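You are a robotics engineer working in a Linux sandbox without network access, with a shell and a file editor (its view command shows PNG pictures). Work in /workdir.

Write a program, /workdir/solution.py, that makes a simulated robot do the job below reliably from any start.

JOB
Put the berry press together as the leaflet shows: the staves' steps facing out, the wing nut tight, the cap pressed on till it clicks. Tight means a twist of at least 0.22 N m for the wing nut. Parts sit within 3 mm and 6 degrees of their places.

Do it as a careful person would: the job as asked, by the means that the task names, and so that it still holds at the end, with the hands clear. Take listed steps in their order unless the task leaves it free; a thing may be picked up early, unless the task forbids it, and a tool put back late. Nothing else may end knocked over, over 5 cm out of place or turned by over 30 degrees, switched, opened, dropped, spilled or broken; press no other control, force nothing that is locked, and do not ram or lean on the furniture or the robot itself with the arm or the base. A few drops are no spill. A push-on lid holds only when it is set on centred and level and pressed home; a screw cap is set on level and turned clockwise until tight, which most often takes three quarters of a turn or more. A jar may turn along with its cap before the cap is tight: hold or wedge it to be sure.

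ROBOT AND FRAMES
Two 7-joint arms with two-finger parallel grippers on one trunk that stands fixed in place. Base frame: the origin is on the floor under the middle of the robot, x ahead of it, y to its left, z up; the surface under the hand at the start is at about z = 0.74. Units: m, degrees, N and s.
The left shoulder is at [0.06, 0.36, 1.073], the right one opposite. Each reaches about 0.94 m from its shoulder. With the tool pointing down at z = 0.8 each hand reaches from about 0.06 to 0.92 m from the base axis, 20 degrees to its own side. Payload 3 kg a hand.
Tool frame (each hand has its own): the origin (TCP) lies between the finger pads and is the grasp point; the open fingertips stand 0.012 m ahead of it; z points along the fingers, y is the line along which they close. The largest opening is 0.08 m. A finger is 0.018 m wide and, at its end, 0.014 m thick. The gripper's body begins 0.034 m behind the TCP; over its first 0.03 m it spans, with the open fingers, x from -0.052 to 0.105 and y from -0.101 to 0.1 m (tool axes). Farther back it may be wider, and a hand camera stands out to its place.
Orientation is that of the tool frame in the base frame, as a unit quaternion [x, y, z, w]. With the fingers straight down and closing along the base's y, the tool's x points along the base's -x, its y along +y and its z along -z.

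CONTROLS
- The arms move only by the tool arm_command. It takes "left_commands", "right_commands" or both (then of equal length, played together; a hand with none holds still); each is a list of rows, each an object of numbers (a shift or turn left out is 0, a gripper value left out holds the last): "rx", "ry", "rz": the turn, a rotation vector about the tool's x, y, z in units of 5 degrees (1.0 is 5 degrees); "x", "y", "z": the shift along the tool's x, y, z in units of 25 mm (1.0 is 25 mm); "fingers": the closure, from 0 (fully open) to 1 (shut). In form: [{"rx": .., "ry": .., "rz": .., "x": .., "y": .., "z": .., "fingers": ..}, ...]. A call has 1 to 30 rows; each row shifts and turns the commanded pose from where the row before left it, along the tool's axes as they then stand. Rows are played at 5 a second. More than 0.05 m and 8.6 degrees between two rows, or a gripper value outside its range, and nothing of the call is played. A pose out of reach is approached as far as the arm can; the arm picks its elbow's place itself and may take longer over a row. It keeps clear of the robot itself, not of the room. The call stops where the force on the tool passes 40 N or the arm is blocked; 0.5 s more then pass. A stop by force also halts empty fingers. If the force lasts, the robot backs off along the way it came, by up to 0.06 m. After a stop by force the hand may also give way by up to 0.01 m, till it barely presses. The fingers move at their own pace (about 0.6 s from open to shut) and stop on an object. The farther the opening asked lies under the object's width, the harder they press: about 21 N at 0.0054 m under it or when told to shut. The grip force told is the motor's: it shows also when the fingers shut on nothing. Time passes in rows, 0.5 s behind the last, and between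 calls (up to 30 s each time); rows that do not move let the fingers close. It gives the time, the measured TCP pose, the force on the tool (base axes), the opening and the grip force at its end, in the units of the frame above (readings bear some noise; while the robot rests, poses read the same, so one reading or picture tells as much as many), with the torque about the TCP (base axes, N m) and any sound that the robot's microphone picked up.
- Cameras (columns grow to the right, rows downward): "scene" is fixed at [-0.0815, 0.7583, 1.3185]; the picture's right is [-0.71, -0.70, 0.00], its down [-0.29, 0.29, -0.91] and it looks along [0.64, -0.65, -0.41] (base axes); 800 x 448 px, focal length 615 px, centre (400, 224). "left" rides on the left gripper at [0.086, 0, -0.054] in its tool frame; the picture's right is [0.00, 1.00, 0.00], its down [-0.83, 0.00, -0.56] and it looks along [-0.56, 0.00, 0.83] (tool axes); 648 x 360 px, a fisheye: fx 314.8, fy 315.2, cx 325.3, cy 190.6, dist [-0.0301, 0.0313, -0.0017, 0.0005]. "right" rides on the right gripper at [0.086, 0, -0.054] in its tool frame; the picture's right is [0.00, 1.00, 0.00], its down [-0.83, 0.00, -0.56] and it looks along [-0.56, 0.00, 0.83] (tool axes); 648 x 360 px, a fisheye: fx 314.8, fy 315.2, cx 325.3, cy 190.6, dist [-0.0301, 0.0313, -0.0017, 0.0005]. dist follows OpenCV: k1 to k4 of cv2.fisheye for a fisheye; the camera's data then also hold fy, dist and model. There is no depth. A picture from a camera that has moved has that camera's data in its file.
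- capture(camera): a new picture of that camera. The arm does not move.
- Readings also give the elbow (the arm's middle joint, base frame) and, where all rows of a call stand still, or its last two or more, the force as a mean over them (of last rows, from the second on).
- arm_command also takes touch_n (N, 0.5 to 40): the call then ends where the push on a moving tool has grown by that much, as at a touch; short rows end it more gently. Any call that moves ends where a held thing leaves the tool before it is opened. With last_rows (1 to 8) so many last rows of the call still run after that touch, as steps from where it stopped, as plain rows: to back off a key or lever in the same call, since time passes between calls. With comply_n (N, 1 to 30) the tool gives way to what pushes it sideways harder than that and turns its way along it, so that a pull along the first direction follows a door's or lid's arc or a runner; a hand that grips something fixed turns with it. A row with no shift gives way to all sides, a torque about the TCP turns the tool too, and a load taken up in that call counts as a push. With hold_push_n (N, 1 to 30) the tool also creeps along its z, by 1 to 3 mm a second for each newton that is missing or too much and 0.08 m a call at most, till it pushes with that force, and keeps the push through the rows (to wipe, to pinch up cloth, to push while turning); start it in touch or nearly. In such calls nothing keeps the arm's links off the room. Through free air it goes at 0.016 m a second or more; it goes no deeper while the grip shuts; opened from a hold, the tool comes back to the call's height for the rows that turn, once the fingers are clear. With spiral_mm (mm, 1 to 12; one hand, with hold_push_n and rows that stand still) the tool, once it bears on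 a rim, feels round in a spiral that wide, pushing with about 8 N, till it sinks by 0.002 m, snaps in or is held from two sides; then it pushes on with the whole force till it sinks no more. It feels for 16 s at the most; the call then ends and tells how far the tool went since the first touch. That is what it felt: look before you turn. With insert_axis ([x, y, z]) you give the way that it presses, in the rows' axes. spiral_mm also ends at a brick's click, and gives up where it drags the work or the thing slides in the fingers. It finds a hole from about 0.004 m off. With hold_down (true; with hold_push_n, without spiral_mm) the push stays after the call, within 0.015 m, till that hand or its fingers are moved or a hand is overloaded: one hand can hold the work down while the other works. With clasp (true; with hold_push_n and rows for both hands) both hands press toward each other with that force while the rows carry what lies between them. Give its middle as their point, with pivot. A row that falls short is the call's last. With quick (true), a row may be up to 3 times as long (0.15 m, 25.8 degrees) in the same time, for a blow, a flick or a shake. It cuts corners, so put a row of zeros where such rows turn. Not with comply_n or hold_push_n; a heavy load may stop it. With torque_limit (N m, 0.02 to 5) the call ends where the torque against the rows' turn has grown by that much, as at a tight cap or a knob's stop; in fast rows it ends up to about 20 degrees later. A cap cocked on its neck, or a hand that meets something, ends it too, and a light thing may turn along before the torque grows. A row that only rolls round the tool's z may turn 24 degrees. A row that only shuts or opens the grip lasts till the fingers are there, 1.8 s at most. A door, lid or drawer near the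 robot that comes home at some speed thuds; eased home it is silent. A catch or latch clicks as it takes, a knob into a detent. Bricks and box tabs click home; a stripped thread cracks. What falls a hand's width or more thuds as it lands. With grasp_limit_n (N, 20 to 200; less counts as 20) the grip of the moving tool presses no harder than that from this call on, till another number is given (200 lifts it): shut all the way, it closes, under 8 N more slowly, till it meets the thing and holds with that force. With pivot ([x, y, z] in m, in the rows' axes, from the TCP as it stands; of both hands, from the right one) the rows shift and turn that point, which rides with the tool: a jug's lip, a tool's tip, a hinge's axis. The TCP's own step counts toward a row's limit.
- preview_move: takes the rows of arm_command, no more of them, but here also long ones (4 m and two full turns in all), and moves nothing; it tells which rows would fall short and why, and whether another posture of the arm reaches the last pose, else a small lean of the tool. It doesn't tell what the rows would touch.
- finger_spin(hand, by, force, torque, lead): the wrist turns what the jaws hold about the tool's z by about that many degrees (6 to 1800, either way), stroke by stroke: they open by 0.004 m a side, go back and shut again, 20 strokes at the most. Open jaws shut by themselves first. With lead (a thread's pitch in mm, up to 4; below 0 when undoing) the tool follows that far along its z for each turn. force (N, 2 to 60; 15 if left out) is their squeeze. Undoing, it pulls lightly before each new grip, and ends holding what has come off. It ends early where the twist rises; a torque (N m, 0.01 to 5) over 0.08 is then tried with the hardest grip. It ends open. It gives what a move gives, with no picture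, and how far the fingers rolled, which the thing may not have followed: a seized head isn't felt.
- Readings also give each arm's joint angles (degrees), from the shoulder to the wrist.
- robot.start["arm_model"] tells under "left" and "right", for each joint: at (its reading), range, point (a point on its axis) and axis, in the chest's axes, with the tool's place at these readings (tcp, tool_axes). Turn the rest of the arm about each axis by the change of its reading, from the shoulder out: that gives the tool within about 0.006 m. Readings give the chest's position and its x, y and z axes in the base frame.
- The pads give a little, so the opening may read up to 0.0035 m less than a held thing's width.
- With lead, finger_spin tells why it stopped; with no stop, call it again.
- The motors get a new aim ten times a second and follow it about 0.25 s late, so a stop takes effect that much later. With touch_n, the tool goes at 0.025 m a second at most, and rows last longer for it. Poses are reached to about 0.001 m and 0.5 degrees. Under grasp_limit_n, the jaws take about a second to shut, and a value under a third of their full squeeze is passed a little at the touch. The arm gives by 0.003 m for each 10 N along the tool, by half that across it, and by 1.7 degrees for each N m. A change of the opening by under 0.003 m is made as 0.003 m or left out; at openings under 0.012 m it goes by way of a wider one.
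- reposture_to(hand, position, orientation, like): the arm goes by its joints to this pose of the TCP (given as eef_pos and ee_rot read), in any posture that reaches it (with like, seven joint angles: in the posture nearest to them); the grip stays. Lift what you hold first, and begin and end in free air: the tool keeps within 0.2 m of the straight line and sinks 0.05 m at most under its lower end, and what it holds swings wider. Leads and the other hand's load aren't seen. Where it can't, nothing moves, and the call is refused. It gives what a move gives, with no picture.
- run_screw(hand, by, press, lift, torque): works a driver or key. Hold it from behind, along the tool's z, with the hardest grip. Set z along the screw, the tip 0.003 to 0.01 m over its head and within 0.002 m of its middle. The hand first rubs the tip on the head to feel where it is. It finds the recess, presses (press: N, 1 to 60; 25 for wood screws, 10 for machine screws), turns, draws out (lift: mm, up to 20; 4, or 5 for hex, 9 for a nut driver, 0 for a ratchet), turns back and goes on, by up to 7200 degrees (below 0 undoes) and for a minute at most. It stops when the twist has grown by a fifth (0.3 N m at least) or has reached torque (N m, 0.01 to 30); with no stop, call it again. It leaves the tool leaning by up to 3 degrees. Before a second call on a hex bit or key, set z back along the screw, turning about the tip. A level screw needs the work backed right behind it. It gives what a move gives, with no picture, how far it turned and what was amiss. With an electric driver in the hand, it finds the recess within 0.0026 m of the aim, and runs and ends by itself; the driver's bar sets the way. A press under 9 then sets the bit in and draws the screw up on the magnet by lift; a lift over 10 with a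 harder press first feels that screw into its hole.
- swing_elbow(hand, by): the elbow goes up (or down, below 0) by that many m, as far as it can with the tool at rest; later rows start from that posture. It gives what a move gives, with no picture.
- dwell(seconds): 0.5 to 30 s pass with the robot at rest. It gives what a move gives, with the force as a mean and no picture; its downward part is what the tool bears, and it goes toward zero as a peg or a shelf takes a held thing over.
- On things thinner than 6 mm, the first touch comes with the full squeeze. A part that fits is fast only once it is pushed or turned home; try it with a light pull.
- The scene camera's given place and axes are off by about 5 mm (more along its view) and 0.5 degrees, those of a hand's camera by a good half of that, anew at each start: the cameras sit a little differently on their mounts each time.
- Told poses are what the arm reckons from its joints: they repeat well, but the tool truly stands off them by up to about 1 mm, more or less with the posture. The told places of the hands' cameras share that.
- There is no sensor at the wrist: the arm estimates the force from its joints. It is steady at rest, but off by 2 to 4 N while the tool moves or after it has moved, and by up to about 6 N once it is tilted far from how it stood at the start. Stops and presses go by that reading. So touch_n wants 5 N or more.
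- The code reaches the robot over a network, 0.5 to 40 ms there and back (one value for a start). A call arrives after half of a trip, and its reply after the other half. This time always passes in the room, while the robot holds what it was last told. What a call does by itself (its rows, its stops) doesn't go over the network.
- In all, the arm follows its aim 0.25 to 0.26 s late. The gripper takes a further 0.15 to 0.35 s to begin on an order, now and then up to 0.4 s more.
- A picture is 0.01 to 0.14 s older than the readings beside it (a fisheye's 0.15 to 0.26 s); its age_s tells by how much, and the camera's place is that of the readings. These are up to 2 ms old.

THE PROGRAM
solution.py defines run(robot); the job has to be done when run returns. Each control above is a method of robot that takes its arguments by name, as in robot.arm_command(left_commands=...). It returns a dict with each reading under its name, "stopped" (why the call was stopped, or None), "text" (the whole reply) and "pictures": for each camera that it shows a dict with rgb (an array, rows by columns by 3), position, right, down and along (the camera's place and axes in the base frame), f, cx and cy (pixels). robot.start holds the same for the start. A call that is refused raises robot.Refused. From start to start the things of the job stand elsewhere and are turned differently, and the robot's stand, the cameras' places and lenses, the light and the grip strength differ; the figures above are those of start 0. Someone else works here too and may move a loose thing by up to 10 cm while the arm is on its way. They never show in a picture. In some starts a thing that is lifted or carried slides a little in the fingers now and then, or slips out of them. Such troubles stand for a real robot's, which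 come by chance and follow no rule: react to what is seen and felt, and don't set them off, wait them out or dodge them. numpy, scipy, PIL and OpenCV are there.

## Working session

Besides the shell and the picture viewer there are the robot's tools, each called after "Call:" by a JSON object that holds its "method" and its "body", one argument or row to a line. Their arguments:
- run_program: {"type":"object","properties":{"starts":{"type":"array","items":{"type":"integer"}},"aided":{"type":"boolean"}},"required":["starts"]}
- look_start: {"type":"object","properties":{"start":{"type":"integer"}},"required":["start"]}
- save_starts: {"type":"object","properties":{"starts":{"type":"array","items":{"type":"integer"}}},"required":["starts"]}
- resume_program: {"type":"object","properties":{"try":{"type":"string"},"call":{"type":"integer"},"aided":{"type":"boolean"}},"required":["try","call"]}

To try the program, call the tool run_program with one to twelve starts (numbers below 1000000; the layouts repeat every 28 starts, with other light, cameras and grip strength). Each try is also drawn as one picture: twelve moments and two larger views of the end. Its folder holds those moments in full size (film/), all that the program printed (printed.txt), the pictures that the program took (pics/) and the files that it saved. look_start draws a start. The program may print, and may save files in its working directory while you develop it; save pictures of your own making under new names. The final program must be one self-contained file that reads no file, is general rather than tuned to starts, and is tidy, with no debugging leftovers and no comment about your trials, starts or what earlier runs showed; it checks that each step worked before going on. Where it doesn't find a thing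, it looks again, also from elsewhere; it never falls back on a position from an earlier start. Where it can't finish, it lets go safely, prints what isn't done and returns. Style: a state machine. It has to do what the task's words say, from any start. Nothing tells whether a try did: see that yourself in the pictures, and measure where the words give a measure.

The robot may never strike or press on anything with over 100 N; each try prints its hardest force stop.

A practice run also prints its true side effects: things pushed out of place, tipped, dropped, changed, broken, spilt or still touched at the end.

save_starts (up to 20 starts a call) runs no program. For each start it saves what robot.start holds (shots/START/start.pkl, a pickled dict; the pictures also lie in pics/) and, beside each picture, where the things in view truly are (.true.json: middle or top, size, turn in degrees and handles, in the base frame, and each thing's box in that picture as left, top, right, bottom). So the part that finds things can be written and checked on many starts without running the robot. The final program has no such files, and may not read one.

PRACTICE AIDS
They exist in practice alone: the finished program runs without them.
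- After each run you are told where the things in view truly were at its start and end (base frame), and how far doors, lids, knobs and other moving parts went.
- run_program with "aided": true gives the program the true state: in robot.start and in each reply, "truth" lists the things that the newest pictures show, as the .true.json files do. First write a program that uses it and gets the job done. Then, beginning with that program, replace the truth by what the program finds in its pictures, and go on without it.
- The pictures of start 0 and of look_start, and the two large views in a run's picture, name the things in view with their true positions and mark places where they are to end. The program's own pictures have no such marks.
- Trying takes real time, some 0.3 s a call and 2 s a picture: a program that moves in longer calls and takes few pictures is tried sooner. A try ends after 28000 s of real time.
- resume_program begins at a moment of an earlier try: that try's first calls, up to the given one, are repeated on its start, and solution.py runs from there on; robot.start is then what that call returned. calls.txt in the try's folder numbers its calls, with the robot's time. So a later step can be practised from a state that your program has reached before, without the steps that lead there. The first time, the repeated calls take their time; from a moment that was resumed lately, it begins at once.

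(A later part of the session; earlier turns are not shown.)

```bash
cd /workdir; ls; wc -l src/*; cat build.sh; cat src/j_job*
```

```text
__pycache__
build.sh
cal30.pkl
camlib.py
cases.py
col.pkl
col1.py
dev.py
devwrap.py
ex.py
ex2.py
ex3.py
ex4.py
g1.py
g2.py
geo.py
lib.py
m1.py
m2.py
m3.py
m4.py
m5.pkl
m5b.pkl
m5c.pkl
mont.py
nut_exp.py
o.png
o1.txt
o2.txt
pics
rec.py
replay.py
runs
sab.py
shots
solution.py
src
src_024
src_027
start0
t1.py
t10.py
t11.py
t12.py
t13.py
t14.py
t15.py
t16.py
t17.py
t18.py
t19.py
t2.py
t20.py
t20_027_start31.pkl
t20_027_start37.pkl
t21.py
t22.py
t23.py
t24.py
t25.py
t3.py
t4.py
t5.py
t6.py
t7.py
t8.py
t9.py
tl.py
v1.py
v2.py
v3.py
v4.py
v5.py
v6.py
v7.py
v8.py
w1.py
w10.py
w11.py
w12.py
w2.py
w3.py
w4.py
w5.py
w6.py
w7.py
w8.py
w9.py
wont.py
world30.pkl
world32.pkl
world34.pkl
world36.pkl
world38.pkl
world40.pkl
world42.pkl
world44.pkl
world49.pkl
world50.pkl
world52.pkl
world55.pkl
   92 src/a_head.py
  105 src/b_shape.py
  119 src/c_chain.py
  108 src/d_kinds.py
  263 src/e_view.py
  190 src/f_find.py
  103 src/g_room.py
  291 src/h_plan.py
  150 src/i_arm.py
  530 src/j_job.py
 1951 total
#!/bin/bash
# usage: build.sh [dev]
cd /workdir
if [ "$1" = dev ]; then (echo 'import os; os.environ["OPENBLAS_NUM_THREADS"]="1"'; for f in src/*.py; do cat $f; echo; done; cat devwrap.py) > solution.py
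else for f in src/*.py; do cat $f; [ $f != src/j_job.py ] && echo; done > solution.py; fi
python -c "import ast;ast.parse(open('/workdir/solution.py').read())"

# ---------------------------------------------------------------- judging what a view shows

DOUBTED = 0.3
IN_HAND = spread((0.4, 0.8, 1.5), (0.2, 0.7, 2))
SWUNG = spread((1.5, 0.8, 3), (0.2, 5, 2))
NEARLY_FIXED = spread((1.5, 1.5, 1), (0, 0, 1))
ON_SPINDLE = spread((0.3, 0.3, 2), (0, 0, 8))
IN_SEAT = spread((1, 1, 2), (1.5, 1.5, 3))


def in_hand(load, view, others):
    """The held part as the view shows it. One view can't tell a shift along its rays, so the plainest slide is taken."""
    frame = flat_pose(*view.tool[:3, 3], yaw_of(view.tool))
    local = inverse(frame) @ view.tool @ load.where

    def fitted(freedom, downward=(0,), swings=(0,), skews=(0,)):
        slides = [pose((0, 0, -z * MM), turn("y", swing) @ turn("z", skew))
                  for z, swing, skew in itertools.product(downward, swings, skews)]
        return best_fit([Thing(load.kind, frame @ slide @ local) for slide in slides], [view], others, freedom, frame)

    plain, skews = fitted(IN_HAND), (-8, 0, 8) if load.kind is STAVE else (0,)
    held = unless_beaten(plain, fitted(IN_HAND, (-4, 0, 4, 8, 12), skews=skews))
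    if plain.agreement < 0.5:
        held = unless_beaten(held, fitted(SWUNG, (-8, -3, 2, 7, 13), range(-30, 31, 10)))
    return held


def is_hidden(thing, view, others):
    """Whether the others hide much of what the view would show of a thing."""
    return rate(thing, [view], others).shown <= 0.7 * rate(thing, [view], []).shown


def is_near(thing, where):
    """Whether a thing is at that pose, or at one that looks the same."""
    twins = where @ same_poses(thing.kind)
    return (norm(thing.middle - apply(where, thing.kind.shape.middle)) < 4 * MM
            and min(angle_between(thing.where, twin) for twin in twins) < (10 if thing.kind.fold > 8 else 6))


def is_seated(thing, views, others):
    """Whether the views show the part where it is thought to sit, and not stuck higher up."""
    higher = [Thing(thing.kind, raised(thing.where, rise * MM)) for rise in (5, 11, 18)]
    seen = unless_beaten(best_fit([thing], views, others, IN_SEAT), best_fit(higher, views, others, IN_SEAT))
    return seen.agreement > DOUBTED and is_near(seen, thing.where)


def on_bench(thing, view, others):
    """A thing on the bench as the view shows it, near where it was seen before."""
    if thing.kind.fold > 8 and thing.upright:
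        return best_fit([thing], [view], others, ON_BENCH * (1, 1, 1, 0, 0, 0))
    turns = [pose(thing.middle, turn("z", yaw)) @ pose(-thing.middle) for yaw in (0, -15, 15)]
    return best_fit([Thing(thing.kind, spin @ thing.where) for spin in turns], [view], others, ON_BENCH)


def bench_views(arm, turns):
    """Poses from which to see the arm's half of the bench; each further turn looks from elsewhere."""
    spots = ((0.50, 0.44, 10), (0.72, 0.48, 0), (0.82, 0.32, -10), (0.68, 0.18, 0), (0.50, 0.16, 10))
    yaw, back = ((0, 0), (-80, 0.06), (-160, 0.12))[turns % 3]
    return [pose((x - back, arm.sign * y, 1.04), tool_axes(arm.sign * yaw, 0 if yaw else lean)) for x, y, lean in spots]


def press_views(arm, base, turns):
    """Poses from which to see the press from all sides."""
    sides = ((40, 0, 0.05, 0.99), (-30, -15, 0.12, 1.0), (-100, 0, 0.05, 1.02), (-170, 0, 0.05, 0.99))
    yaws = [arm.sign * (yaw + 25 * (turns % 3)) for yaw, *_ in sides]
    return [pose(base.where[:3, 3] * (1, 1, 0) - heading(yaw) * back + height * UP, tool_axes(yaw, lean))
            for yaw, (_, lean, back, height) in zip(yaws, sides)]


# ---------------------------------------------------------------- the job

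MOST_MISHAPS = 25
MOST_TRIPS = 45
MOST_STROKES = 40
HARD = 7.0
VIEWING = 75 * MM
WELL_IN = 14 * MM
TRIES = np.array([(0, 0), (0, 0), (2, 0), (-2, 0), (0, 2), (0, -2), (4, 0), (-4, 0)]) * MM
PITCH = 2 * MM
NUT_TIGHT_Z = TABLE_Z + 151 * MM
NEARLY_DOWN = 4 * MM
WINGS, WING_SPAN = 13 * MM * UP, 68 * MM
TWIST_NM = 0.45


class Job:
    """The state machine. Each state is a method that returns the next one; a mishap leads to recover."""

    def __init__(self, robot):
        self.robot = robot
        self.arms = [Arm(robot, "left"), Arm(robot, "right")]
        self.arm, self.base, self.trip = self.arms[0], None, None
        self.fixed, self.seated, self.loose = [], [], []
        self.views, self.doubts, self.tried, self.hardness = [], [], [], {}
        self.mishaps = self.trips = self.searches = self.misses = self.strokes = 0
        self.stalled = self.tight = self.clicked = False

    def run(self):
        state = self.locate
        while state:
            try:
                state = state()
            except (Mishap, self.robot.Refused) as mishap:
                print(f"{state.__name__}: {mishap}")
                self.mishaps += 1
                if self.mishaps < MOST_MISHAPS:
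                    state = self.recover
                else:
                    state = self.finish if self.mishaps < MOST_MISHAPS + 2 else None
        undone = [f"{kind.name} not on" for kind in self.wanting]
        undone += ["wing nut not tight"] * (not self.tight) + ["cap not clicked home"] * (not self.clicked)
        print("NOT DONE: " + ", ".join(undone) if undone else "The press is together.")

    # ------------------------------------------------------------ what is known

    @property
    def things(self):
        return [*self.fixed, *self.seated, *self.loose]

    @property
    def room(self):
        return Room(self.things)

    @property
    def wanting(self):
        """The parts still to go on, in the leaflet's order."""
        kinds = list(LEAFLET_ORDER)
        for thing in self.seated:
            kinds.remove(thing.kind)
        return kinds

    @property
    def choices(self):
        """How many ways to weigh for a trip: more of them while nothing gets onto the press."""
        return 6 + 2 * len(self.tried)

    def engage(self, arm):
        """Makes an arm the one at work, with the other out of its way."""
        for other in without(self.arms, arm):
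            self.arm = other
            other.park(self.room)
        self.arm = arm
        if abs(arm.joints[2]) > 35:
            arm.park(self.room)

    def look_from(self, arm, poses):
        self.engage(arm)
        views, room = [], self.room
        for where in map(arm.within_reach, poses):
            if find_route(arm.chain, arm.joints, arm.tool, where, room, FULL_OPENING):
                arm.travel(where, room, FULL_OPENING)
                views.append(arm.look())
        if not views:
            raise Mishap("there is no place to look from")
        return views

    def hull(self, height):
        """What the views show over the whole bench, besides the known things."""
        return Hull(self.views, self.things, *(self.base.where[:3, 3] + ((-0.445, -0.72, 0), (0.39, 0.72, height))))

    def doubt(self, thing):
        """Calls for a new survey, unless one has found the thing at this place after the same doubt."""
        if all(norm(thing.middle - place) > 8 * MM for place in self.doubts):
            self.doubts.append(thing.middle)
            raise Mishap(f"the {thing.kind.name} isn't seen where it was")

    # ------------------------------------------------------------ states: finding things

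    def locate(self):
        """Finds the press's base and the leaflet, and calibrates both cameras on the base."""
        wide = [self.look_from(arm, bench_views(arm, self.mishaps)) for arm in self.arms]
        middle = [views[-1] for views in wide]
        hull = Hull(middle, [], (0.45, -0.35, TABLE_Z), (0.95, 0.35, TABLE_Z + 0.06))
        found = find(BASE, 1, hull, middle, [], believed=0.25)
        if not found:
            raise Mishap("the base isn't seen")
        base, close = found[0], {}
        for arm, views in zip(self.arms[::-1], wide[::-1]):
            close[arm] = self.look_from(arm, press_views(arm, found[0], self.mishaps))[::-1] + views[-2:]
            base = calibrate(arm.camera, base, close[arm])
        views = [view for views in close.values() for view in views]
        twins = [Thing(BASE, base.where @ flat_pose(0, 0, 0, yaw)) for yaw in range(0, 360, 15)]
        base = max((rate(fit(twin, views[:4], [], ON_BENCH), views, []) for twin in twins), key=lambda twin: twin.evidence)
        bases = [calibrate(arm.camera, base, close[arm]) for arm in self.arms]
        base = rate(fit(Thing(BASE, raised(bases[0].where, TABLE_Z - bases[0].where[2, 3])), views, [], ON_BENCH), views, [])
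        if base.agreement < DOUBTED:
            raise Mishap("the base isn't seen clearly")
        self.views = views + [view for views in wide for view in views[:-2]]
        leaflet = find_leaflet(base, nearest_views(apply(base.where, (0.2, 0.03, 0.03)), self.views, 8))
        self.base, self.fixed = base, [base, leaflet, Thing(WALLS, base.where)]
        return self.take_stock

    def survey(self):
        """Looks at the whole bench anew."""
        self.views = []
        for arm in (self.arm, *without(self.arms, self.arm)):
            poses = press_views(arm, self.base, self.searches)[::-1] + bench_views(arm, self.searches)[::-1]
            self.views += self.look_from(arm, poses)
        return self.take_stock

    def take_stock(self):
        """Checks the parts that went on last, and finds all loose things in the views."""
        self.loose = []
        for thing in [thing for thing in self.seated if thing.kind is self.seated[-1].kind]:
            if not is_seated(thing, nearest_views(thing.middle, self.views, 5), without(self.things, thing)):
                self.seated.remove(thing)
        self.loose = find(RACK, 1, self.hull(0.03), self.views, self.things)
        hull, sought = self.hull(0.21), sorted(self.wanting, key=lambda kind: -kind.shape.area) + [RACK] * (not self.loose)
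        for resting, kind in itertools.product((True, False), dict.fromkeys(sought)):
            if kind in sought and kind is not RACK:
                for thing in find(kind, sought.count(kind), hull, self.views, self.things, resting):
                    sought.remove(kind)
                    self.enter(thing)
        built = built_press(self.base)
        self.hardness = {thing: hardness(self.arms, thing, [thing, *self.fixed, *built[:last_step(thing.kind)]])
                         for thing in self.loose if thing.kind in GRIPS}
        self.searches = self.searches + 1 if sought else 0
        if self.searches % 3:
            raise Mishap("not seen: " + ", ".join(kind.name for kind in sought))
        return self.choose

    def enter(self, thing):
        """Notes a thing that was found: as seated if it is the next part and at a seat, else as loose."""
        if thing.kind in self.wanting[:1]:
            for seat in seat_goal(thing.kind, self.base, self.seated).poses:
                if thing.kind is NUT:
                    seat[2, 3] = np.clip(thing.where[2, 3], NUT_TIGHT_Z, seat[2, 3])
                if is_near(thing, seat):
                    return self.seated.append(Thing(thing.kind, seat))
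        self.loose.append(thing)

    # ------------------------------------------------------------ states: one part's trip

    def errands(self, kind):
        """Pairs of a thing and a way to deal with it, the most pressing first.

        A thing that the growing press would shut in goes first. One that can't go straight on is set down for a better
        grip, or else dragged into the open, or else its neighbours are moved away.
        """
        def ways(thing):
            gaps = {other: norm(thing.middle - other.middle) for other in without(movable, thing)}
            standing = thing.kind is STAVE and thing.upright
            return ([(thing, self.to_press)] * (thing in due) + [(thing, self.to_bench)]
                    + [(thing, self.dragged)] * (not standing)
                    + [(other, self.to_bench) for other in sorted(gaps, key=gaps.get) if gaps[other] < 0.17])

        movable = sorted((thing for thing in self.loose if thing in self.hardness), key=self.hardness.get, reverse=True)
        due = [thing for thing in movable if thing.kind is kind]
        pressing = [thing for thing in movable if self.hardness[thing] > HARD or (thing in due and not thing.upright)]
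        return dict.fromkeys(itertools.chain(*map(ways, pressing), [(thing, self.to_press) for thing in due],
                                             *map(ways, due), [(thing, self.dragged) for thing in due]))

    def bench_goal(self, thing):
        return bench_goal(thing.kind, thing.middle, self.base, Room(without(self.things, thing)))

    def to_press(self, thing):
        return trips(self.arms, thing, seat_goal(thing.kind, self.base, self.seated), self.things, self.choices)

    def to_bench(self, thing):
        return trips(self.arms, thing, self.bench_goal(thing), self.things, self.choices)

    def dragged(self, thing):
        return drags(self.arms, thing, self.things, self.choices)

    def is_passable(self, trip, from_home=True):
        """Whether the arm has a way to the part, and on to the goal."""
        arm, grip, others = trip.arm, trip.grip, Room(without(self.things, trip.thing))
        joints, start = (arm.home_joints, arm.home) if from_home else (arm.joints, arm.tool)
        there = find_route(arm.chain, joints, start, trip.pick, self.room, FULL_OPENING, over=VIEWING, slack=2)
        if not there or not trip.goal:
            return there
        return find_route(arm.chain, there[1], trip.pick, trip.over_target, others, grip.width, trip.load, slack=3)

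    def choose(self):
        """Decides on the next step. A way that has come to nothing twice is less liked."""
        if self.seated and self.seated[-1].kind is NUT and not self.tight:
            return self.straddle_nut
        if not self.wanting:
            return self.finish if self.clicked else self.press_cap
        self.trips += 1
        if self.trips > MOST_TRIPS:
            return self.finish
        kind = self.wanting[0]
        for thing, way in self.errands(kind):
            options = sorted(way(thing), key=lambda trip: trip.cost + 2 * max(0, sum(map(trip.is_like, self.tried)) - 1))
            self.trip = next(filter(self.is_passable, options), None)
            if self.trip:
                self.tried.append(self.trip)
                return self.approach
        self.searches += 1
        self.mishaps += 3
        raise Mishap(f"no {kind.name} can be taken")

    def approach(self):
        """Brings the hand over the part, and checks that it and its neighbours are where they were."""
        trip, thing, arm = self.trip, self.trip.thing, self.trip.arm
        self.engage(arm)
        if not self.is_passable(trip, from_home=False):
            arm.park(self.room)
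        arm.travel(trip.pick, self.room, trip.grip.opening, over=VIEWING)
        view = arm.look()
        for other in without(self.loose, thing):
            if norm((other.middle - thing.middle)[:2]) < 0.2 and view.inside(view.project(other.middle), 25):
                rest = without(self.things, other)
                seen = rate(fit(other, [view], rest, ON_BENCH), [view], rest)
                if seen.shown > 0.6 and (seen.agreement < DOUBTED / 2 or norm(seen.middle - other.middle) > 10 * MM):
                    self.doubt(other)
        others = without(self.things, thing)
        if thing.on_bench:
            seen = on_bench(thing, view, others)
        else:
            seen = rate(fit(thing, [view, *nearest_views(thing.middle, self.views, 3)], others, ANYHOW), [view], others)
        if seen.agreement < DOUBTED or norm(seen.middle - thing.middle) > 10 * MM:
            self.doubt(thing)
        else:
            twin = unless_beaten(seen, best_fit(look_alikes(seen), [view], others, ON_BENCH))
            trip.pick, thing.where = seen.where @ inverse(thing.where) @ trip.pick, seen.where
            if angle_between(twin.where, seen.where) > 90:
                thing.where = twin.where
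                return self.choose
        if pick_crowding(self.room, trip.pick, trip.grip.opening, SCRAPING) == np.inf:
            return self.choose
        return self.pick if trip.goal else self.drag

    def drag(self):
        self.arm.feel_down(self.trip.pick)
        self.arm.drag((self.trip.ends[1] - self.trip.ends[0])[:3, 3])
        return self.survey

    def pick(self):
        trip, arm = self.trip, self.arm
        if arm.feel_down(trip.pick) > 3 * MM:
            raise Mishap(f"the hand met something over the {trip.thing.kind.name}")
        arm.set_fingers(0)
        if abs(arm.opening - trip.grip.width) > 4.5 * MM:
            arm.set_fingers(trip.grip.opening)
            raise Mishap(f"the fingers didn't close on the {trip.thing.kind.name}")
        self.loose.remove(trip.thing)
        arm.holding, self.misses = True, 0
        return self.carry

    def carry(self):
        self.arm.travel(self.trip.over_target, self.room, self.trip.grip.width, self.trip.load)
        return self.line_up

    def see_load(self, view):
        """The held part as the view shows it, or else as it was last seen. A slide is noted in the grip."""
        trip = self.trip
        expected = Thing(trip.thing.kind, view.tool @ trip.load.where)
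        if not is_hidden(expected, view, self.things):
            held = in_hand(trip.load, view, self.things)
            if held.agreement > DOUBTED:
                trip.hold = inverse(held.where) @ view.tool
                if norm(held.corners - expected.corners).max() > 3 * MM:
                    trip.grip.tool = trip.hold
            elif trip.goal.on_press:
                raise Mishap(f"the {held.kind.name} isn't seen in the fingers")
        return Thing(expected.kind, view.tool @ inverse(trip.hold))

    def take_aim(self):
        """Sees how the part is held and where its goal is.

        Returns the tool's pose with the part at the goal, and how far over that it has to be let go.
        """
        trip, view = self.trip, self.arm.look()
        held, target = self.see_load(view), trip.target
        rise, cost = release_rise(self.room, target @ trip.hold, trip.grip.opening, trip.goal, SCRAPING)
        if cost == np.inf or self.arm.chain.strain(trip.over_target[None])[0] == np.inf:
            raise Mishap(f"the {held.kind.name} has slid too far in the fingers")
        if trip.goal.on_press:
            anchor = self.seated[0] if held.kind is STAVE else self.base
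            seen = fit(anchor, [view], [held, *without(self.things, anchor)], NEARLY_FIXED, reaches=(4, 2.5, 1.5, 1.5))
            target = seen.where @ inverse(anchor.where) @ target
        return target @ trip.hold, rise

    def line_up(self):
        """Brings the part from high up to just over its goal."""
        placed, _ = self.take_aim()
        if self.arm.feel_down(raised(placed, self.trip.goal.hover)) > 3 * MM:
            return self.try_again
        return self.insert

    def insert(self):
        """Lowers the part into its goal; each further try goes in a little beside the first."""
        trip, arm, (placed, rise) = self.trip, self.arm, self.take_aim()
        aside = np.r_[TRIES[self.misses] * (0.6 if trip.thing.kind is STAVE else 1), rise]
        short = arm.feel_down(shifted(placed, turn("z", yaw_of(placed)) @ aside), step=2.5 * MM)
        if 2.5 * MM < short < trip.goal.hover - rise - WELL_IN:  # it only rubbed, and the hand has given way
            short = arm.feel_down(raised(arm.aim, -short), step=2.5 * MM)
        return self.try_again if short > 2.5 * MM and trip.goal.on_press else self.let_go

    def try_again(self):
        """Lifts a part that met something on its way in, till the camera has a clear view of it."""
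        self.misses += 1
        self.arm.rise(max(8 * MM, self.trip.over_target[2, 3] + 45 * MM - self.arm.tool[2, 3]))
        if self.misses == len(TRIES):
            raise Mishap(f"the {self.trip.thing.kind.name} won't go in")
        return self.line_up

    def let_go(self):
        """Opens the fingers, unless the part has stayed behind on its way in."""
        trip, arm = self.trip, self.arm
        if trip.goal.on_press:
            view = arm.look()
            if not is_hidden(Thing(trip.thing.kind, view.tool @ trip.load.where), view, self.things):
                held = in_hand(trip.load, view, self.things)
                local = inverse(trip.target) @ held.where
                if held.agreement > DOUBTED and (local[2, 3] > trip.goal.drops[1] + 3 * MM or tilt_of(local) > 8):
                    return self.try_again
        arm.set_fingers(trip.grip.opening)
        arm.rise(45 * MM)
        return self.check if trip.goal.on_press else self.survey

    def check(self):
        """Sees that the part sits in its place."""
        placed, others = Thing(self.trip.thing.kind, self.trip.target), self.things
        self.seated.append(placed)
        if not is_seated(placed, [self.arm.look()], others):
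            raise Mishap(f"the {placed.kind.name} isn't seen in its place")
        self.tried = []
        return self.choose

    # ------------------------------------------------------------ states: the nut and the cap

    def hover_over(self, point, yaw=0.0):
        """Brings the better placed hand, open and upright, over a point; returns its pose at the point."""
        tools = {arm: pose(point, tool_axes(arm.middle_yaw(point) + yaw)) for arm in self.arms}
        self.engage(min(self.arms, key=lambda arm: arm.chain.strain(tools[arm][None])[0] - 0.3 * (arm is self.arm)))
        self.arm.travel(tools[self.arm], self.room, FULL_OPENING, over=60 * MM)
        return tools[self.arm]

    def see_nut(self, yaws):
        """Notes the height and the yaw at which a view shows the nut; returns whether it does."""
        nut = self.seated[-1]
        guesses = [Thing(NUT, nut.where @ flat_pose(0, 0, 0, yaw)) for yaw in yaws]
        seen = best_fit(guesses, [self.arm.look()], without(self.things, nut), ON_SPINDLE)
        if seen.agreement > DOUBTED:
            nut.where = flat_pose(*self.base.where[:2, 3], seen.where[2, 3], yaw_of(seen.where))
        return seen.agreement > DOUBTED

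    def straddle_nut(self):
        """Finds the nut's wings from above, and sets the open fingers beside them."""
        tool = self.hover_over(apply(self.seated[-1].where, WINGS))
        if not self.see_nut(range(0, 180, 15)):
            raise Mishap("the wing nut isn't seen on the spindle")
        if self.arm.feel_down(tool) > 3 * MM:
            raise Mishap("the hand met something over the wing nut")
        return self.turn_nut

    def turn_nut(self):
        """One clockwise stroke of up to about half a turn. The nut is tight when it is down and stalls twice running."""
        arm, nut = self.arm, self.seated[-1]
        self.strokes += 1
        if self.strokes > MOST_STROKES:
            return self.finish
        gap, point = nut.where[2, 3] - NUT_TIGHT_Z, apply(nut.where, WINGS)
        middle = arm.middle_yaw(point)
        first = middle - 60 + (yaw_of(nut.where) + 90 - middle + 60) % 180
        arm.play(rolling(arm.tool[:3, 3], point, arm.yaw_near(middle), first, 8), rest=1)
        arm.set_fingers(0)
        if arm.opening < WING_SPAN - 5 * MM:
            arm.set_fingers(FULL_OPENING)
            return self.straddle_nut
        start = point - 2 * MM * UP * (gap > 9 * MM)  # a push, so that the thread takes
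        end = start - PITCH * (first - middle + 90) / 360 * UP
        stalled = arm.twist(rolling(start, end, first, middle - 90, 8 if gap > NEARLY_DOWN else 3.5), TWIST_NM)
        turned_by, slid_off = first - arm.yaw_near(middle), arm.opening < WING_SPAN - 5 * MM
        arm.set_fingers(FULL_OPENING)
        nut.where = nut.where @ flat_pose(0, 0, -PITCH * turned_by / 360, -turned_by)
        self.tight = self.stalled and stalled and gap < NEARLY_DOWN and turned_by < 45
        self.stalled = stalled
        if self.tight:
            arm.rise(45 * MM)
            return self.choose
        return self.turn_nut if not slid_off and self.see_nut([0]) else self.straddle_nut

    def press_cap(self):
        """Presses the cap with the shut fingertips, harder each time, till it clicks."""
        cap = self.seated[-1]
        touch = self.hover_over(apply(cap.where, 30 * MM * UP))
        arm = self.arm
        arm.set_fingers(0)
        for force in (22, 30, 36, 40):
            arm.feel_down(raised(touch, 4 * MM))
            arm.play(path_between(arm.aim, raised(touch, -40 * MM), step=2.5 * MM), touch_n=force)
            self.clicked = bool(re.search("snap|click", str(arm.reading.get("heard"))))
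            arm.rise(touch[2, 3] + 15 * MM - arm.tool[2, 3])
            if self.clicked:
                return self.choose
        self.mishaps += 5
        raise Mishap("the cap didn't click")

    # ------------------------------------------------------------ states: setbacks and the end

    def recover(self):
        """Sets a held part down on the bench; with empty hands, looks at everything again."""
        arm, trip = self.arm, self.trip
        arm.holding = arm.holding and arm.opening > trip.grip.width - 5 * MM
        if not arm.holding:
            if 5 * MM < arm.opening < FULL_OPENING - 3 * MM:
                arm.set_fingers(min(arm.opening + 6 * MM, FULL_OPENING))
            if not find_route(arm.chain, arm.joints, arm.tool, arm.home, self.room, FULL_OPENING):
                arm.back_off(30 * MM, 30 * MM)
            return self.survey if self.base else self.locate
        trip.goal, self.misses = self.bench_goal(trip.thing), 0
        target = best_place(arm, self.room, trip.grip, trip.goal)[1]
        if target is None:
            return self.put_back
        trip.target = trip.goal.poses[target]
        return self.carry

    def put_back(self):
        """Lets the held part go where it was taken from."""
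        arm, trip = self.arm, self.trip
        arm.travel(trip.pick, self.room, trip.grip.width, trip.load)
        arm.feel_down(raised(trip.pick, MM))
        arm.set_fingers(trip.grip.opening)
        return self.survey

    def finish(self):
        """Lets go and takes both hands clear."""
        if self.arm.holding:
            self.put_back()
        for arm in (self.arm, *without(self.arms, self.arm)):
            arm.park(self.room)


def run(robot):
    Job(robot).run()
```

```bash
cd /workdir; cat src/a_head.py src/b_shape.py src/c_chain.py src/d_kinds.py
```

```text
"""Puts the berry press together as its leaflet shows.

The hand cameras are calibrated on the press's base, and every part is found by fitting its shape to the pictures.
A state machine takes the parts in the leaflet's order: find, pick, carry, fit, check.
"""
import itertools
import re

import cv2
import numpy as np
from scipy import ndimage
from scipy.spatial import cKDTree
from scipy.spatial.transform import Rotation

MM = 0.001
TABLE_Z = 0.74
UP = np.array([0.0, 0.0, 1.0])


# ---------------------------------------------------------------- poses (4 x 4 matrices)

def turn(axis, degrees):
    return Rotation.from_euler(axis, degrees, degrees=True).as_matrix()


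def pose(position=(0, 0, 0), axes=None):
    matrix = np.eye(4)
    matrix[:3, 3] = position
    if axes is not None:
        matrix[:3, :3] = axes
    return matrix


def flat_pose(x, y, z, yaw=0.0):
    return pose((x, y, z), turn("z", yaw))


def twist(six):
    """The pose for a shift (m) and a rotation vector (rad)."""
    return pose(six[:3], Rotation.from_rotvec(six[3:]).as_matrix())


def inverse(matrix):
    axes = matrix[:3, :3].T
    return pose(-axes @ matrix[:3, 3], axes)


def apply(matrix, points):
    return np.asarray(points, float) @ matrix[:3, :3].T + matrix[:3, 3]


def apply_each(matrices, points):
    return points @ matrices[:, :3, :3].transpose(0, 2, 1) + matrices[:, None, :3, 3]


def shifted(matrix, shift):
    return pose(matrix[:3, 3] + shift, matrix[:3, :3])


def raised(matrices, rise):
    matrices = matrices.copy()
    matrices[..., 2, 3] += rise
    return matrices


def heading(degrees):
    return turn("z", degrees)[:, 0]


def yaw_of(matrix):
    return float(np.degrees(np.arctan2(matrix[1, 0], matrix[0, 0])))


def tilt_of(matrix):
    return float(np.degrees(np.arccos(np.clip(matrix[2, 2], -1, 1))))


def angle_between(a, b):
    return float(np.degrees(np.arccos(np.clip((np.trace(a[:3, :3].T @ b[:3, :3]) - 1) / 2, -1, 1))))


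def wrap(degrees, period=360.0):
    return (degrees + period / 2) % period - period / 2


def norm(vectors):
    return np.linalg.norm(vectors, axis=-1)


def unit(vectors):
    return vectors / (norm(vectors)[..., None] + 1e-12)


# ---------------------------------------------------------------- shapes (built in mm, kept in m)

def lathe(profile, sides=24):
    """The faces of a solid of revolution. The profile (apothem, z) runs counter-clockwise; a flat side faces +x."""
    angles = (np.arange(sides) + 0.5) * 2 * np.pi / sides
    stretch = 1 / np.cos(np.pi / sides) if sides <= 8 else 2 / (1 + np.cos(np.pi / sides))
    rim = np.stack([np.cos(angles), np.sin(angles), 0 * angles], 1) * stretch
    rings = [rim * r + UP * z for r, z in profile]
    faces = []
    for (r0, _), (r1, _), low, high in zip(profile, profile[1:] + profile[:1], rings, rings[1:] + rings[:1]):
        if r0 and r1:
            faces += [np.array([low[k - 1], low[k], high[k], high[k - 1]]) for k in range(sides)]
        elif r0 or r1:
            faces.append(low if r0 else high[::-1])
    return faces


def prism(outline, y0, y1):
    """The faces of an outline (x, z; counter-clockwise, star-shaped from its first corner) drawn out along y."""
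    front, back = (np.array([(x, y, z) for x, z in outline], float) for y in (y0, y1))
    sides = [np.array([front[k], front[k - 1], back[k - 1], back[k]]) for k in range(len(outline))]
    return sides + [front, back[::-1]]


def box(x0, x1, y0, y1, z0, z1):
    return prism([(x0, z0), (x1, z0), (x1, z1), (x0, z1)], y0, y1)


def turned(faces, *yaws):
    return [face @ turn("z", yaw).T for yaw in yaws for face in faces]


def box_gaps(points, boxes):
    """The distance from each point to the nearest of the boxes (low corner, high corner)."""
    outside = np.maximum(np.maximum(boxes[:, 0] - points[:, None], points[:, None] - boxes[:, 1]), 0)
    return np.sqrt(np.einsum("ijk,ijk->ij", outside, outside).min(1))


class Shape:
    """A solid as flat faces, with its edges and the two face normals at each."""

    def __init__(self, faces):
        faces = [face * MM for face in faces]
        self.triangles = np.array([(f[0], f[k], f[k + 1]) for f in faces for k in range(1, len(f) - 1)])
        self.corners = np.unique(np.round(np.concatenate(faces), 6), axis=0)
        open_edges, ends, normals = {}, [], []
        for face in faces:
            normal = np.cross(face, np.roll(face, -1, 0)).sum(0)
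            normal = normal / norm(normal)
            keys = [tuple(np.round(corner, 7)) for corner in face]
            for k in range(len(face)):
                other = open_edges.pop((keys[k], keys[k - 1]), None)
                if other is None:
                    open_edges[keys[k - 1], keys[k]] = normal
                elif normal @ other < 0.9999:
                    ends.append((face[k - 1], face[k]))
                    normals.append((normal, other))
        self.ends, self.normals = np.array(ends), np.array(normals)
        self.sharp = (self.normals[:, 0] * self.normals[:, 1]).sum(1) < 0.85
        self.bounds = np.array([[self.corners.min(0), self.corners.max(0)]])
        self.middle = self.bounds[0].mean(0)
        self.radius = norm(self.corners - self.middle).max()
        a, b, c = self.triangles.transpose(1, 0, 2)
        self.area = norm(np.cross(b - a, c - a)).sum() / 2

    def skin(self, count):
        """Points spread evenly over the surface, and the normal at each."""
        a, b, c = self.triangles.transpose(1, 0, 2)
        normals = np.cross(b - a, c - a)
        areas = np.cumsum(norm(normals))
        k = np.searchsorted(areas, (np.arange(count) + 0.5) / count * areas[-1])
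        shares = np.random.default_rng(0).dirichlet((1, 1, 1), count)
        return (shares[:, :, None] * self.triangles[k]).sum(1), normals[k] / norm(normals[k])[:, None]

    def cloud(self, spacing):
        """Points that cover the surface and, more densely, the sharp edges."""
        points = self.skin(int(6 * self.area / spacing ** 2))[0]
        points = points[np.unique(np.round(points / spacing), axis=0, return_index=True)[1]]
        edges = [np.linspace(a, b, int(2 * norm(b - a) / spacing) + 2) for a, b in self.ends[self.sharp]]
        return np.unique(np.round(np.concatenate([points, *edges]), 5), axis=0)

    def hit(self, origin, rays):
        """How far along each ray (in its own lengths) this solid is met; inf where it isn't."""
        reach = np.full(len(rays), np.inf)
        to_middle = self.middle - origin
        near = np.flatnonzero(norm(np.cross(unit(rays), to_middle)) < self.radius)
        if len(near):
            a, b, c = (self.triangles - origin).transpose(1, 0, 2)
            volume = (a * np.cross(b, c)).sum(1)
            a, b, c, volume = (v[volume < 0] for v in (a, b, c, volume))
            u, v, w = (rays[near] @ np.cross(p, q).T for p, q in ((a, b), (b, c), (c, a)))
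            inside = (u <= 0) & (v <= 0) & (w <= 0)
            reach[near] = np.where(inside, volume / np.minimum(u + v + w, -1e-30), np.inf).min(1, initial=np.inf)
        return reach


def first_hit(things, origin, rays):
    """How far along each ray the nearest of the things is met."""
    reach = np.full(len(rays), np.inf)
    for thing in things:
        local = inverse(thing.where)
        reach = np.minimum(reach, thing.kind.shape.hit(apply(local, origin), rays @ local[:3, :3].T))
    return reach



# ---------------------------------------------------------------- arm kinematics

DOWN = np.diag([-1.0, 1.0, -1.0])
HOME_JOINTS = np.array([0.0, 10.0, 0.0, 105.0, 0.0, 65.0, 0.0])


def tool_axes(yaw, lean=0.0):
    """Fingers down, the camera on the side away from the yaw's direction. A lean above 0 raises the camera."""
    return turn("z", yaw) @ turn("y", lean) @ DOWN


def spin_between(start, ends):
    """The turn about the vertical (degrees) in the way from one pose to others."""
    change = ends[..., :3, :3] @ start[:3, :3].T
    return np.degrees(np.arctan2(change[..., 1, 0] - change[..., 0, 1], change[..., 0, 0] + change[..., 1, 1]))


def path_between(start, end, winding=0, count=None, step=0.045, degrees=8.0):
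    """Poses on the straight way to the end; winding adds whole turns about the vertical."""
    spin = spin_between(start, end) + 360 * winding
    rest = Rotation.from_matrix(turn("z", -spin) @ end[:3, :3] @ start[:3, :3].T).as_rotvec()
    if count is None:
        angle = np.hypot(spin, np.degrees(norm(rest)))
        count = int(np.ceil(max(1, norm(end[:3, 3] - start[:3, 3]) / step, angle / degrees)))
    share = np.arange(1, count + 1)[:, None] / count
    poses = np.tile(np.eye(4), (count, 1, 1))
    poses[:, :3, 3] = start[:3, 3] + share * (end[:3, 3] - start[:3, 3])
    poses[:, :3, :3] = turn("z", share * spin) @ Rotation.from_rotvec(share * rest).as_matrix() @ start[:3, :3]
    return poses


def rolling(start, end, first_yaw, last_yaw, pace):
    """Poses of the upright tool from one point and yaw to another, at so many degrees each."""
    count = int(abs(last_yaw - first_yaw) / pace) + 2
    return [pose(point, tool_axes(yaw)) for point, yaw in zip(np.linspace(start, end, count), np.linspace(first_yaw, last_yaw, count))]


class Chain:
    """One arm's joints. All methods take whole batches of postures (degrees)."""

    def __init__(self, model, chest):
        self.at, self.limits = np.array(model["at"]), np.array(model["range"])
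        self.points = apply(chest, model["point"])
        self.axes = unit(np.array(model["axis"])) @ chest[:3, :3].T
        self.tool = chest @ pose(model["tcp"], Rotation.from_matrix(np.transpose(model["tool_axes"])).as_matrix())
        self.skews = np.cross(np.eye(3), self.axes[:, None])
        self.shoulder = self.points[0]
        tools, _, axes = self.forward(HOME_JOINTS[None])
        self.home_tool, self.roll_sign = tools[0], np.sign(axes[0, 6, 2])

    def forward(self, joints):
        """The tool's poses, and each joint's point and axis."""
        angles = np.radians(joints - self.at)[:, :, None, None]
        turns = np.eye(3) + np.sin(angles) * self.skews + (1 - np.cos(angles)) * (self.skews @ self.skews)
        carried = np.tile(np.eye(4), (len(joints), 1, 1))
        points, axes = np.empty((2, len(joints), 7, 3))
        for k in range(7):
            rotation = carried[:, :3, :3]
            points[:, k], axes[:, k] = rotation @ self.points[k] + carried[:, :3, 3], rotation @ self.axes[k]
            carried[:, :3, :3] = rotation @ turns[:, k]
            carried[:, :3, 3] = points[:, k] - carried[:, :3, :3] @ self.points[k]
        return carried @ self.tool, points, axes

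    def step(self, joints, targets, pull=None):
        """The least change of the joints toward the targets, which is how the arm itself follows its aim."""
        tools, points, axes = self.forward(joints)
        jacobian = np.concatenate([np.cross(axes, tools[:, None, :3, 3] - points), 0.3 * axes], 2)
        turning = Rotation.from_matrix(targets[:, :3, :3] @ tools[:, :3, :3].transpose(0, 2, 1)).as_rotvec()
        error = np.concatenate([targets[:, :3, 3] - tools[:, :3, 3], 0.3 * turning], 1)
        solver = jacobian @ np.linalg.inv(jacobian.transpose(0, 2, 1) @ jacobian + 1e-5 * np.eye(6))
        change = np.degrees((solver @ error[:, :, None])[:, :, 0])
        if pull is not None:
            change += pull - (solver @ jacobian.transpose(0, 2, 1) @ pull[:, :, None])[:, :, 0]
        change *= np.minimum(1, 20 / (abs(change).max(1, keepdims=True) + 1e-9))
        return joints + change, norm(error)

    def follow(self, joints, paths):
        """The postures along each path, and by how much each misses its pose."""
        postures, misses = [], []
        for targets in paths.transpose(1, 0, 2, 3):
            for _ in range(3):
                joints, miss = self.step(joints, targets)
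            postures.append(joints)
            misses.append(miss)
        return np.stack(postures, 1), np.stack(misses, 1)

    def reach(self, targets):
        """For each target, the posture with the elbow up, and by how much it misses."""
        joints = np.tile(HOME_JOINTS, (len(targets), 1))
        joints[:, 6] += self.roll_sign * spin_between(self.home_tool, targets)
        for _ in range(14):
            joints, miss = self.step(joints, targets, -0.4 * joints * (np.arange(7) == 2))
        middle = self.limits[6].mean()
        joints[:, 6] = middle + wrap(joints[:, 6] - middle)
        return joints, miss

    def winding(self, joints, start, end):
        """The whole turns to add on the way between two poses so that the wrist rolls within its range."""
        roll = self.reach(end[None])[0][0, 6] - joints[6]
        return round((self.roll_sign * roll - spin_between(start, end)) / 360)

    def slack(self, joints):
        """How many degrees each posture keeps from the joints' limits and from a stretched elbow."""
        low, high = self.limits[:, 0] + (5, 5, 5, 28, 5, 10, 18), self.limits[:, 1] - (5, 5, 5, 3, 5, 10, 18)
        return np.minimum(joints - low, high - joints).min(-1)

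    def strain(self, targets, rise=0.0):
        """How awkward each pose is to reach, and to rise from; inf where it can't be done."""
        if rise:
            return np.maximum(self.strain(targets), self.strain(raised(targets, rise)))
        joints, miss = self.reach(targets)
        slack, tilt = self.slack(joints), np.degrees(np.arccos(np.clip(-targets[:, 2, 2], -1, 1)))
        cost = (np.maximum(0, 22 - slack) / 12) ** 2 + tilt / 30 + (tilt / 40) ** 2 + (joints[:, 2] / 40) ** 2
        cost += ((joints[:, 6] - self.limits[6].mean()) / 200) ** 2 + 0.5 * (abs(joints[:, 5]) < 15)
        own_side = targets[:, 1, 3] * np.sign(self.shoulder[1]) > -0.2
        return np.where((miss < MM) & (slack > 2) & own_side, cost, np.inf)


# ---------------------------------------------------------------- what there is

GREY, BLACK, RED, WOOD, WALNUT, BRASS, GREEN = range(7)

# Each colour is a line from lit to shaded, and a width, in (log R/G, log G/B, log G) against the bench's colour.
PALETTE = np.array([
    [(0.00, 0.00, 0.60), (0.01, 0.01, -0.45), (0.040, 0.035, 0.15)],
    [(-0.06, -0.11, -0.55), (-0.02, -0.07, -1.90), (0.035, 0.035, 0.15)],
    [(0.45, 0.00, -0.50), (1.20, 0.10, -2.20), (0.110, 0.055, 0.40)],
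    [(0.11, 0.18, 0.35), (0.27, 0.35, -0.70), (0.035, 0.050, 0.30)],
    [(0.17, 0.01, -0.40), (0.31, 0.21, -1.20), (0.040, 0.045, 0.30)],
    [(0.06, 0.45, 0.40), (0.20, 0.65, -0.40), (0.060, 0.075, 0.40)],
    [(-0.24, 0.08, 0.00), (-0.60, 0.35, -1.30), (0.080, 0.060, 0.40)]], np.float32)


class Kind:
    """A sort of thing. It looks the same fold times round its z, and also upside down if it is reversible.

    Each of its rests is a way to lie on the bench: a turn about its z, then a tilt about y.
    """

    def __init__(self, name, colour, faces, fold=1, reversible=False, rests=((0, 0),)):
        self.name, self.colour, self.fold, self.reversible = name, colour, fold, reversible
        self.shape = Shape(faces)
        self.rests = [turn("y", tilt) @ turn("z", spin) for spin, tilt in rests]
        self.skin, self.skin_normals = self.shape.skin(160)
        self.core, shell = (np.random.default_rng(0).permutation(self.skin + depth * MM * self.skin_normals)
                            for depth in (-1.5, 8))
        self.shell = shell[cKDTree(self.shape.skin(2000)[0]).query(shell)[0] > 6 * MM]
        self.anchor = self.core[norm(self.core - self.core.mean(0)).argmin()]
        spacing = max(6 * MM, self.shape.radius / 35)
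        self.cloud, self.berth = self.shape.cloud(spacing), spacing - 6 * MM

    def resting(self, axes, x=0.0, y=0.0):
        """The pose on the bench with these axes and the middle over (x, y)."""
        middle = axes @ self.shape.middle
        return pose((x - middle[0], y - middle[1], TABLE_Z - (self.shape.corners @ axes[2]).min()), axes)

    def half_turn(self, axis):
        return pose(self.shape.middle, turn(axis, 180)) @ pose(-self.shape.middle)


class Thing:
    def __init__(self, kind, where):
        self.kind, self.where = kind, where
        self.shown = self.agreement = self.evidence = 0.0

    @property
    def middle(self):
        return apply(self.where, self.kind.shape.middle)

    @property
    def upright(self):
        return tilt_of(self.where) < 15 or (self.kind.reversible and tilt_of(self.where) > 165)

    @property
    def on_bench(self):
        """Whether it lies on the bench in one of its kind's ways."""
        return (abs(self.corners[:, 2].min() - TABLE_Z) < 0.1 * MM
                and any(norm(self.where[2, :3] - rest[2]) < 0.01 for rest in self.kind.rests))

    @property
    def corners(self):
        return apply(self.where, self.kind.shape.corners)


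def without(things, thing):
    return [other for other in things if other is not thing]


def tube(inner, outer, height, sides=32):
    return lathe([(inner, 0), (outer, 0), (outer, height), (inner, height)], sides)


BASE = Kind("base", GREEN,
            lathe([(0, 31), (89.5, 31), (96.3, 49.3), (92, 49.3), (88.4, 35), (0, 35)], 48)
            + lathe([(0, 35.1), (46, 35.1), (46, 39.6), (43, 43), (0, 43)], 8)
            + lathe([(0, 43.1), (6.8, 43.1), (6.8, 178), (4.6, 182.4), (0, 182.4)], 16)
            + turned(prism([(-14, 32), (14, 32), (14, 35), (-14, 35)], 93, 123) + box(11.5, 14, 95, 123, 35.1, 46)
                     + box(-14, -11.5, 95, 123, 35.1, 46), 90)
            + turned(box(70, 110, -11.5, 11.5, 0, 6), 0, 120, 240))
RACK = Kind("rack", WOOD, box(-47.5, 47.5, -105, 105, 0, 24), fold=2)
LEAFLET = Kind("leaflet", GREY, prism([(0, 4.7), (2, 1), (230, 1), (230, 260), (149, 266.4)], -210, 210))
WALLS = Kind("walls", RED, box(392, 500, -730, 730, 0, 260) + box(-500, 500, 728, 830, 0, 260)
             + box(-500, 500, -830, -725, 0, 800))
PAD = Kind("finger pad", BLACK, box(-9.1, 9.1, 0, 9.2, -6.6, 8.1))
FINGER = Kind("finger", GREY, box(-11, 11, -2.5, 16, -9, 10) + box(-12, 12, 5, 30, -36, -6))

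RING = Kind("socket ring", RED,
            lathe([(46.5, 0), (64.5, 0), (64.5, 24), (62.6, 24), (61.5, 4), (49.5, 4), (48.6, 24), (46.5, 24)], 8),
            fold=8, rests=((0, 0), (0, 180), (0, 90)))
STAVE = Kind("stave", WOOD,
             prism([(-5.5, 0), (5.5, 0), (5.5, 74), (2, 74), (2, 90), (-0.5, 95), (-5.5, 95)], -17.1, 17.1),
             rests=((0, 0), (0, 90), (180, 90), (90, 90), (270, 90)))
HOOP = Kind("top hoop", RED, tube(59.4, 62.5, 18, 8) + turned(box(62.6, 87.3, -7, 7, 1, 17.2), 0, 180),
            fold=2, reversible=True)
PLATE = Kind("pressing plate", WOOD, lathe([(7.6, 0), (45, 0), (45, 12), (16, 12), (16, 52), (7.6, 52)], 32),
             fold=24, rests=((0, 0), (0, 126), (0, 180)))
SPACER = Kind("spacer", WALNUT, tube(7.5, 24, 24), fold=24, reversible=True, rests=((0, 0), (0, 90)))
WASHER = Kind("washer", BRASS, tube(8.5, 19, 8), fold=24, reversible=True)
NUT = Kind("wing nut", GREEN, tube(7.4, 15.8, 20) + turned(box(14, 34, -4, 4, 7, 19), 0, 180),
           fold=2, rests=((0, 0), (0, 180), (90, 90)))
CAP = Kind("cap", BLACK, lathe([(0, 0), (11, 0), (11, 14), (7, 18), (0, 18)]),
           fold=24, rests=((0, 0), (0, 180), (0, 90)))

LEAFLET_ORDER = [RING] + [STAVE] * 8 + [HOOP, PLATE, SPACER, SPACER, WASHER, NUT, CAP]
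```

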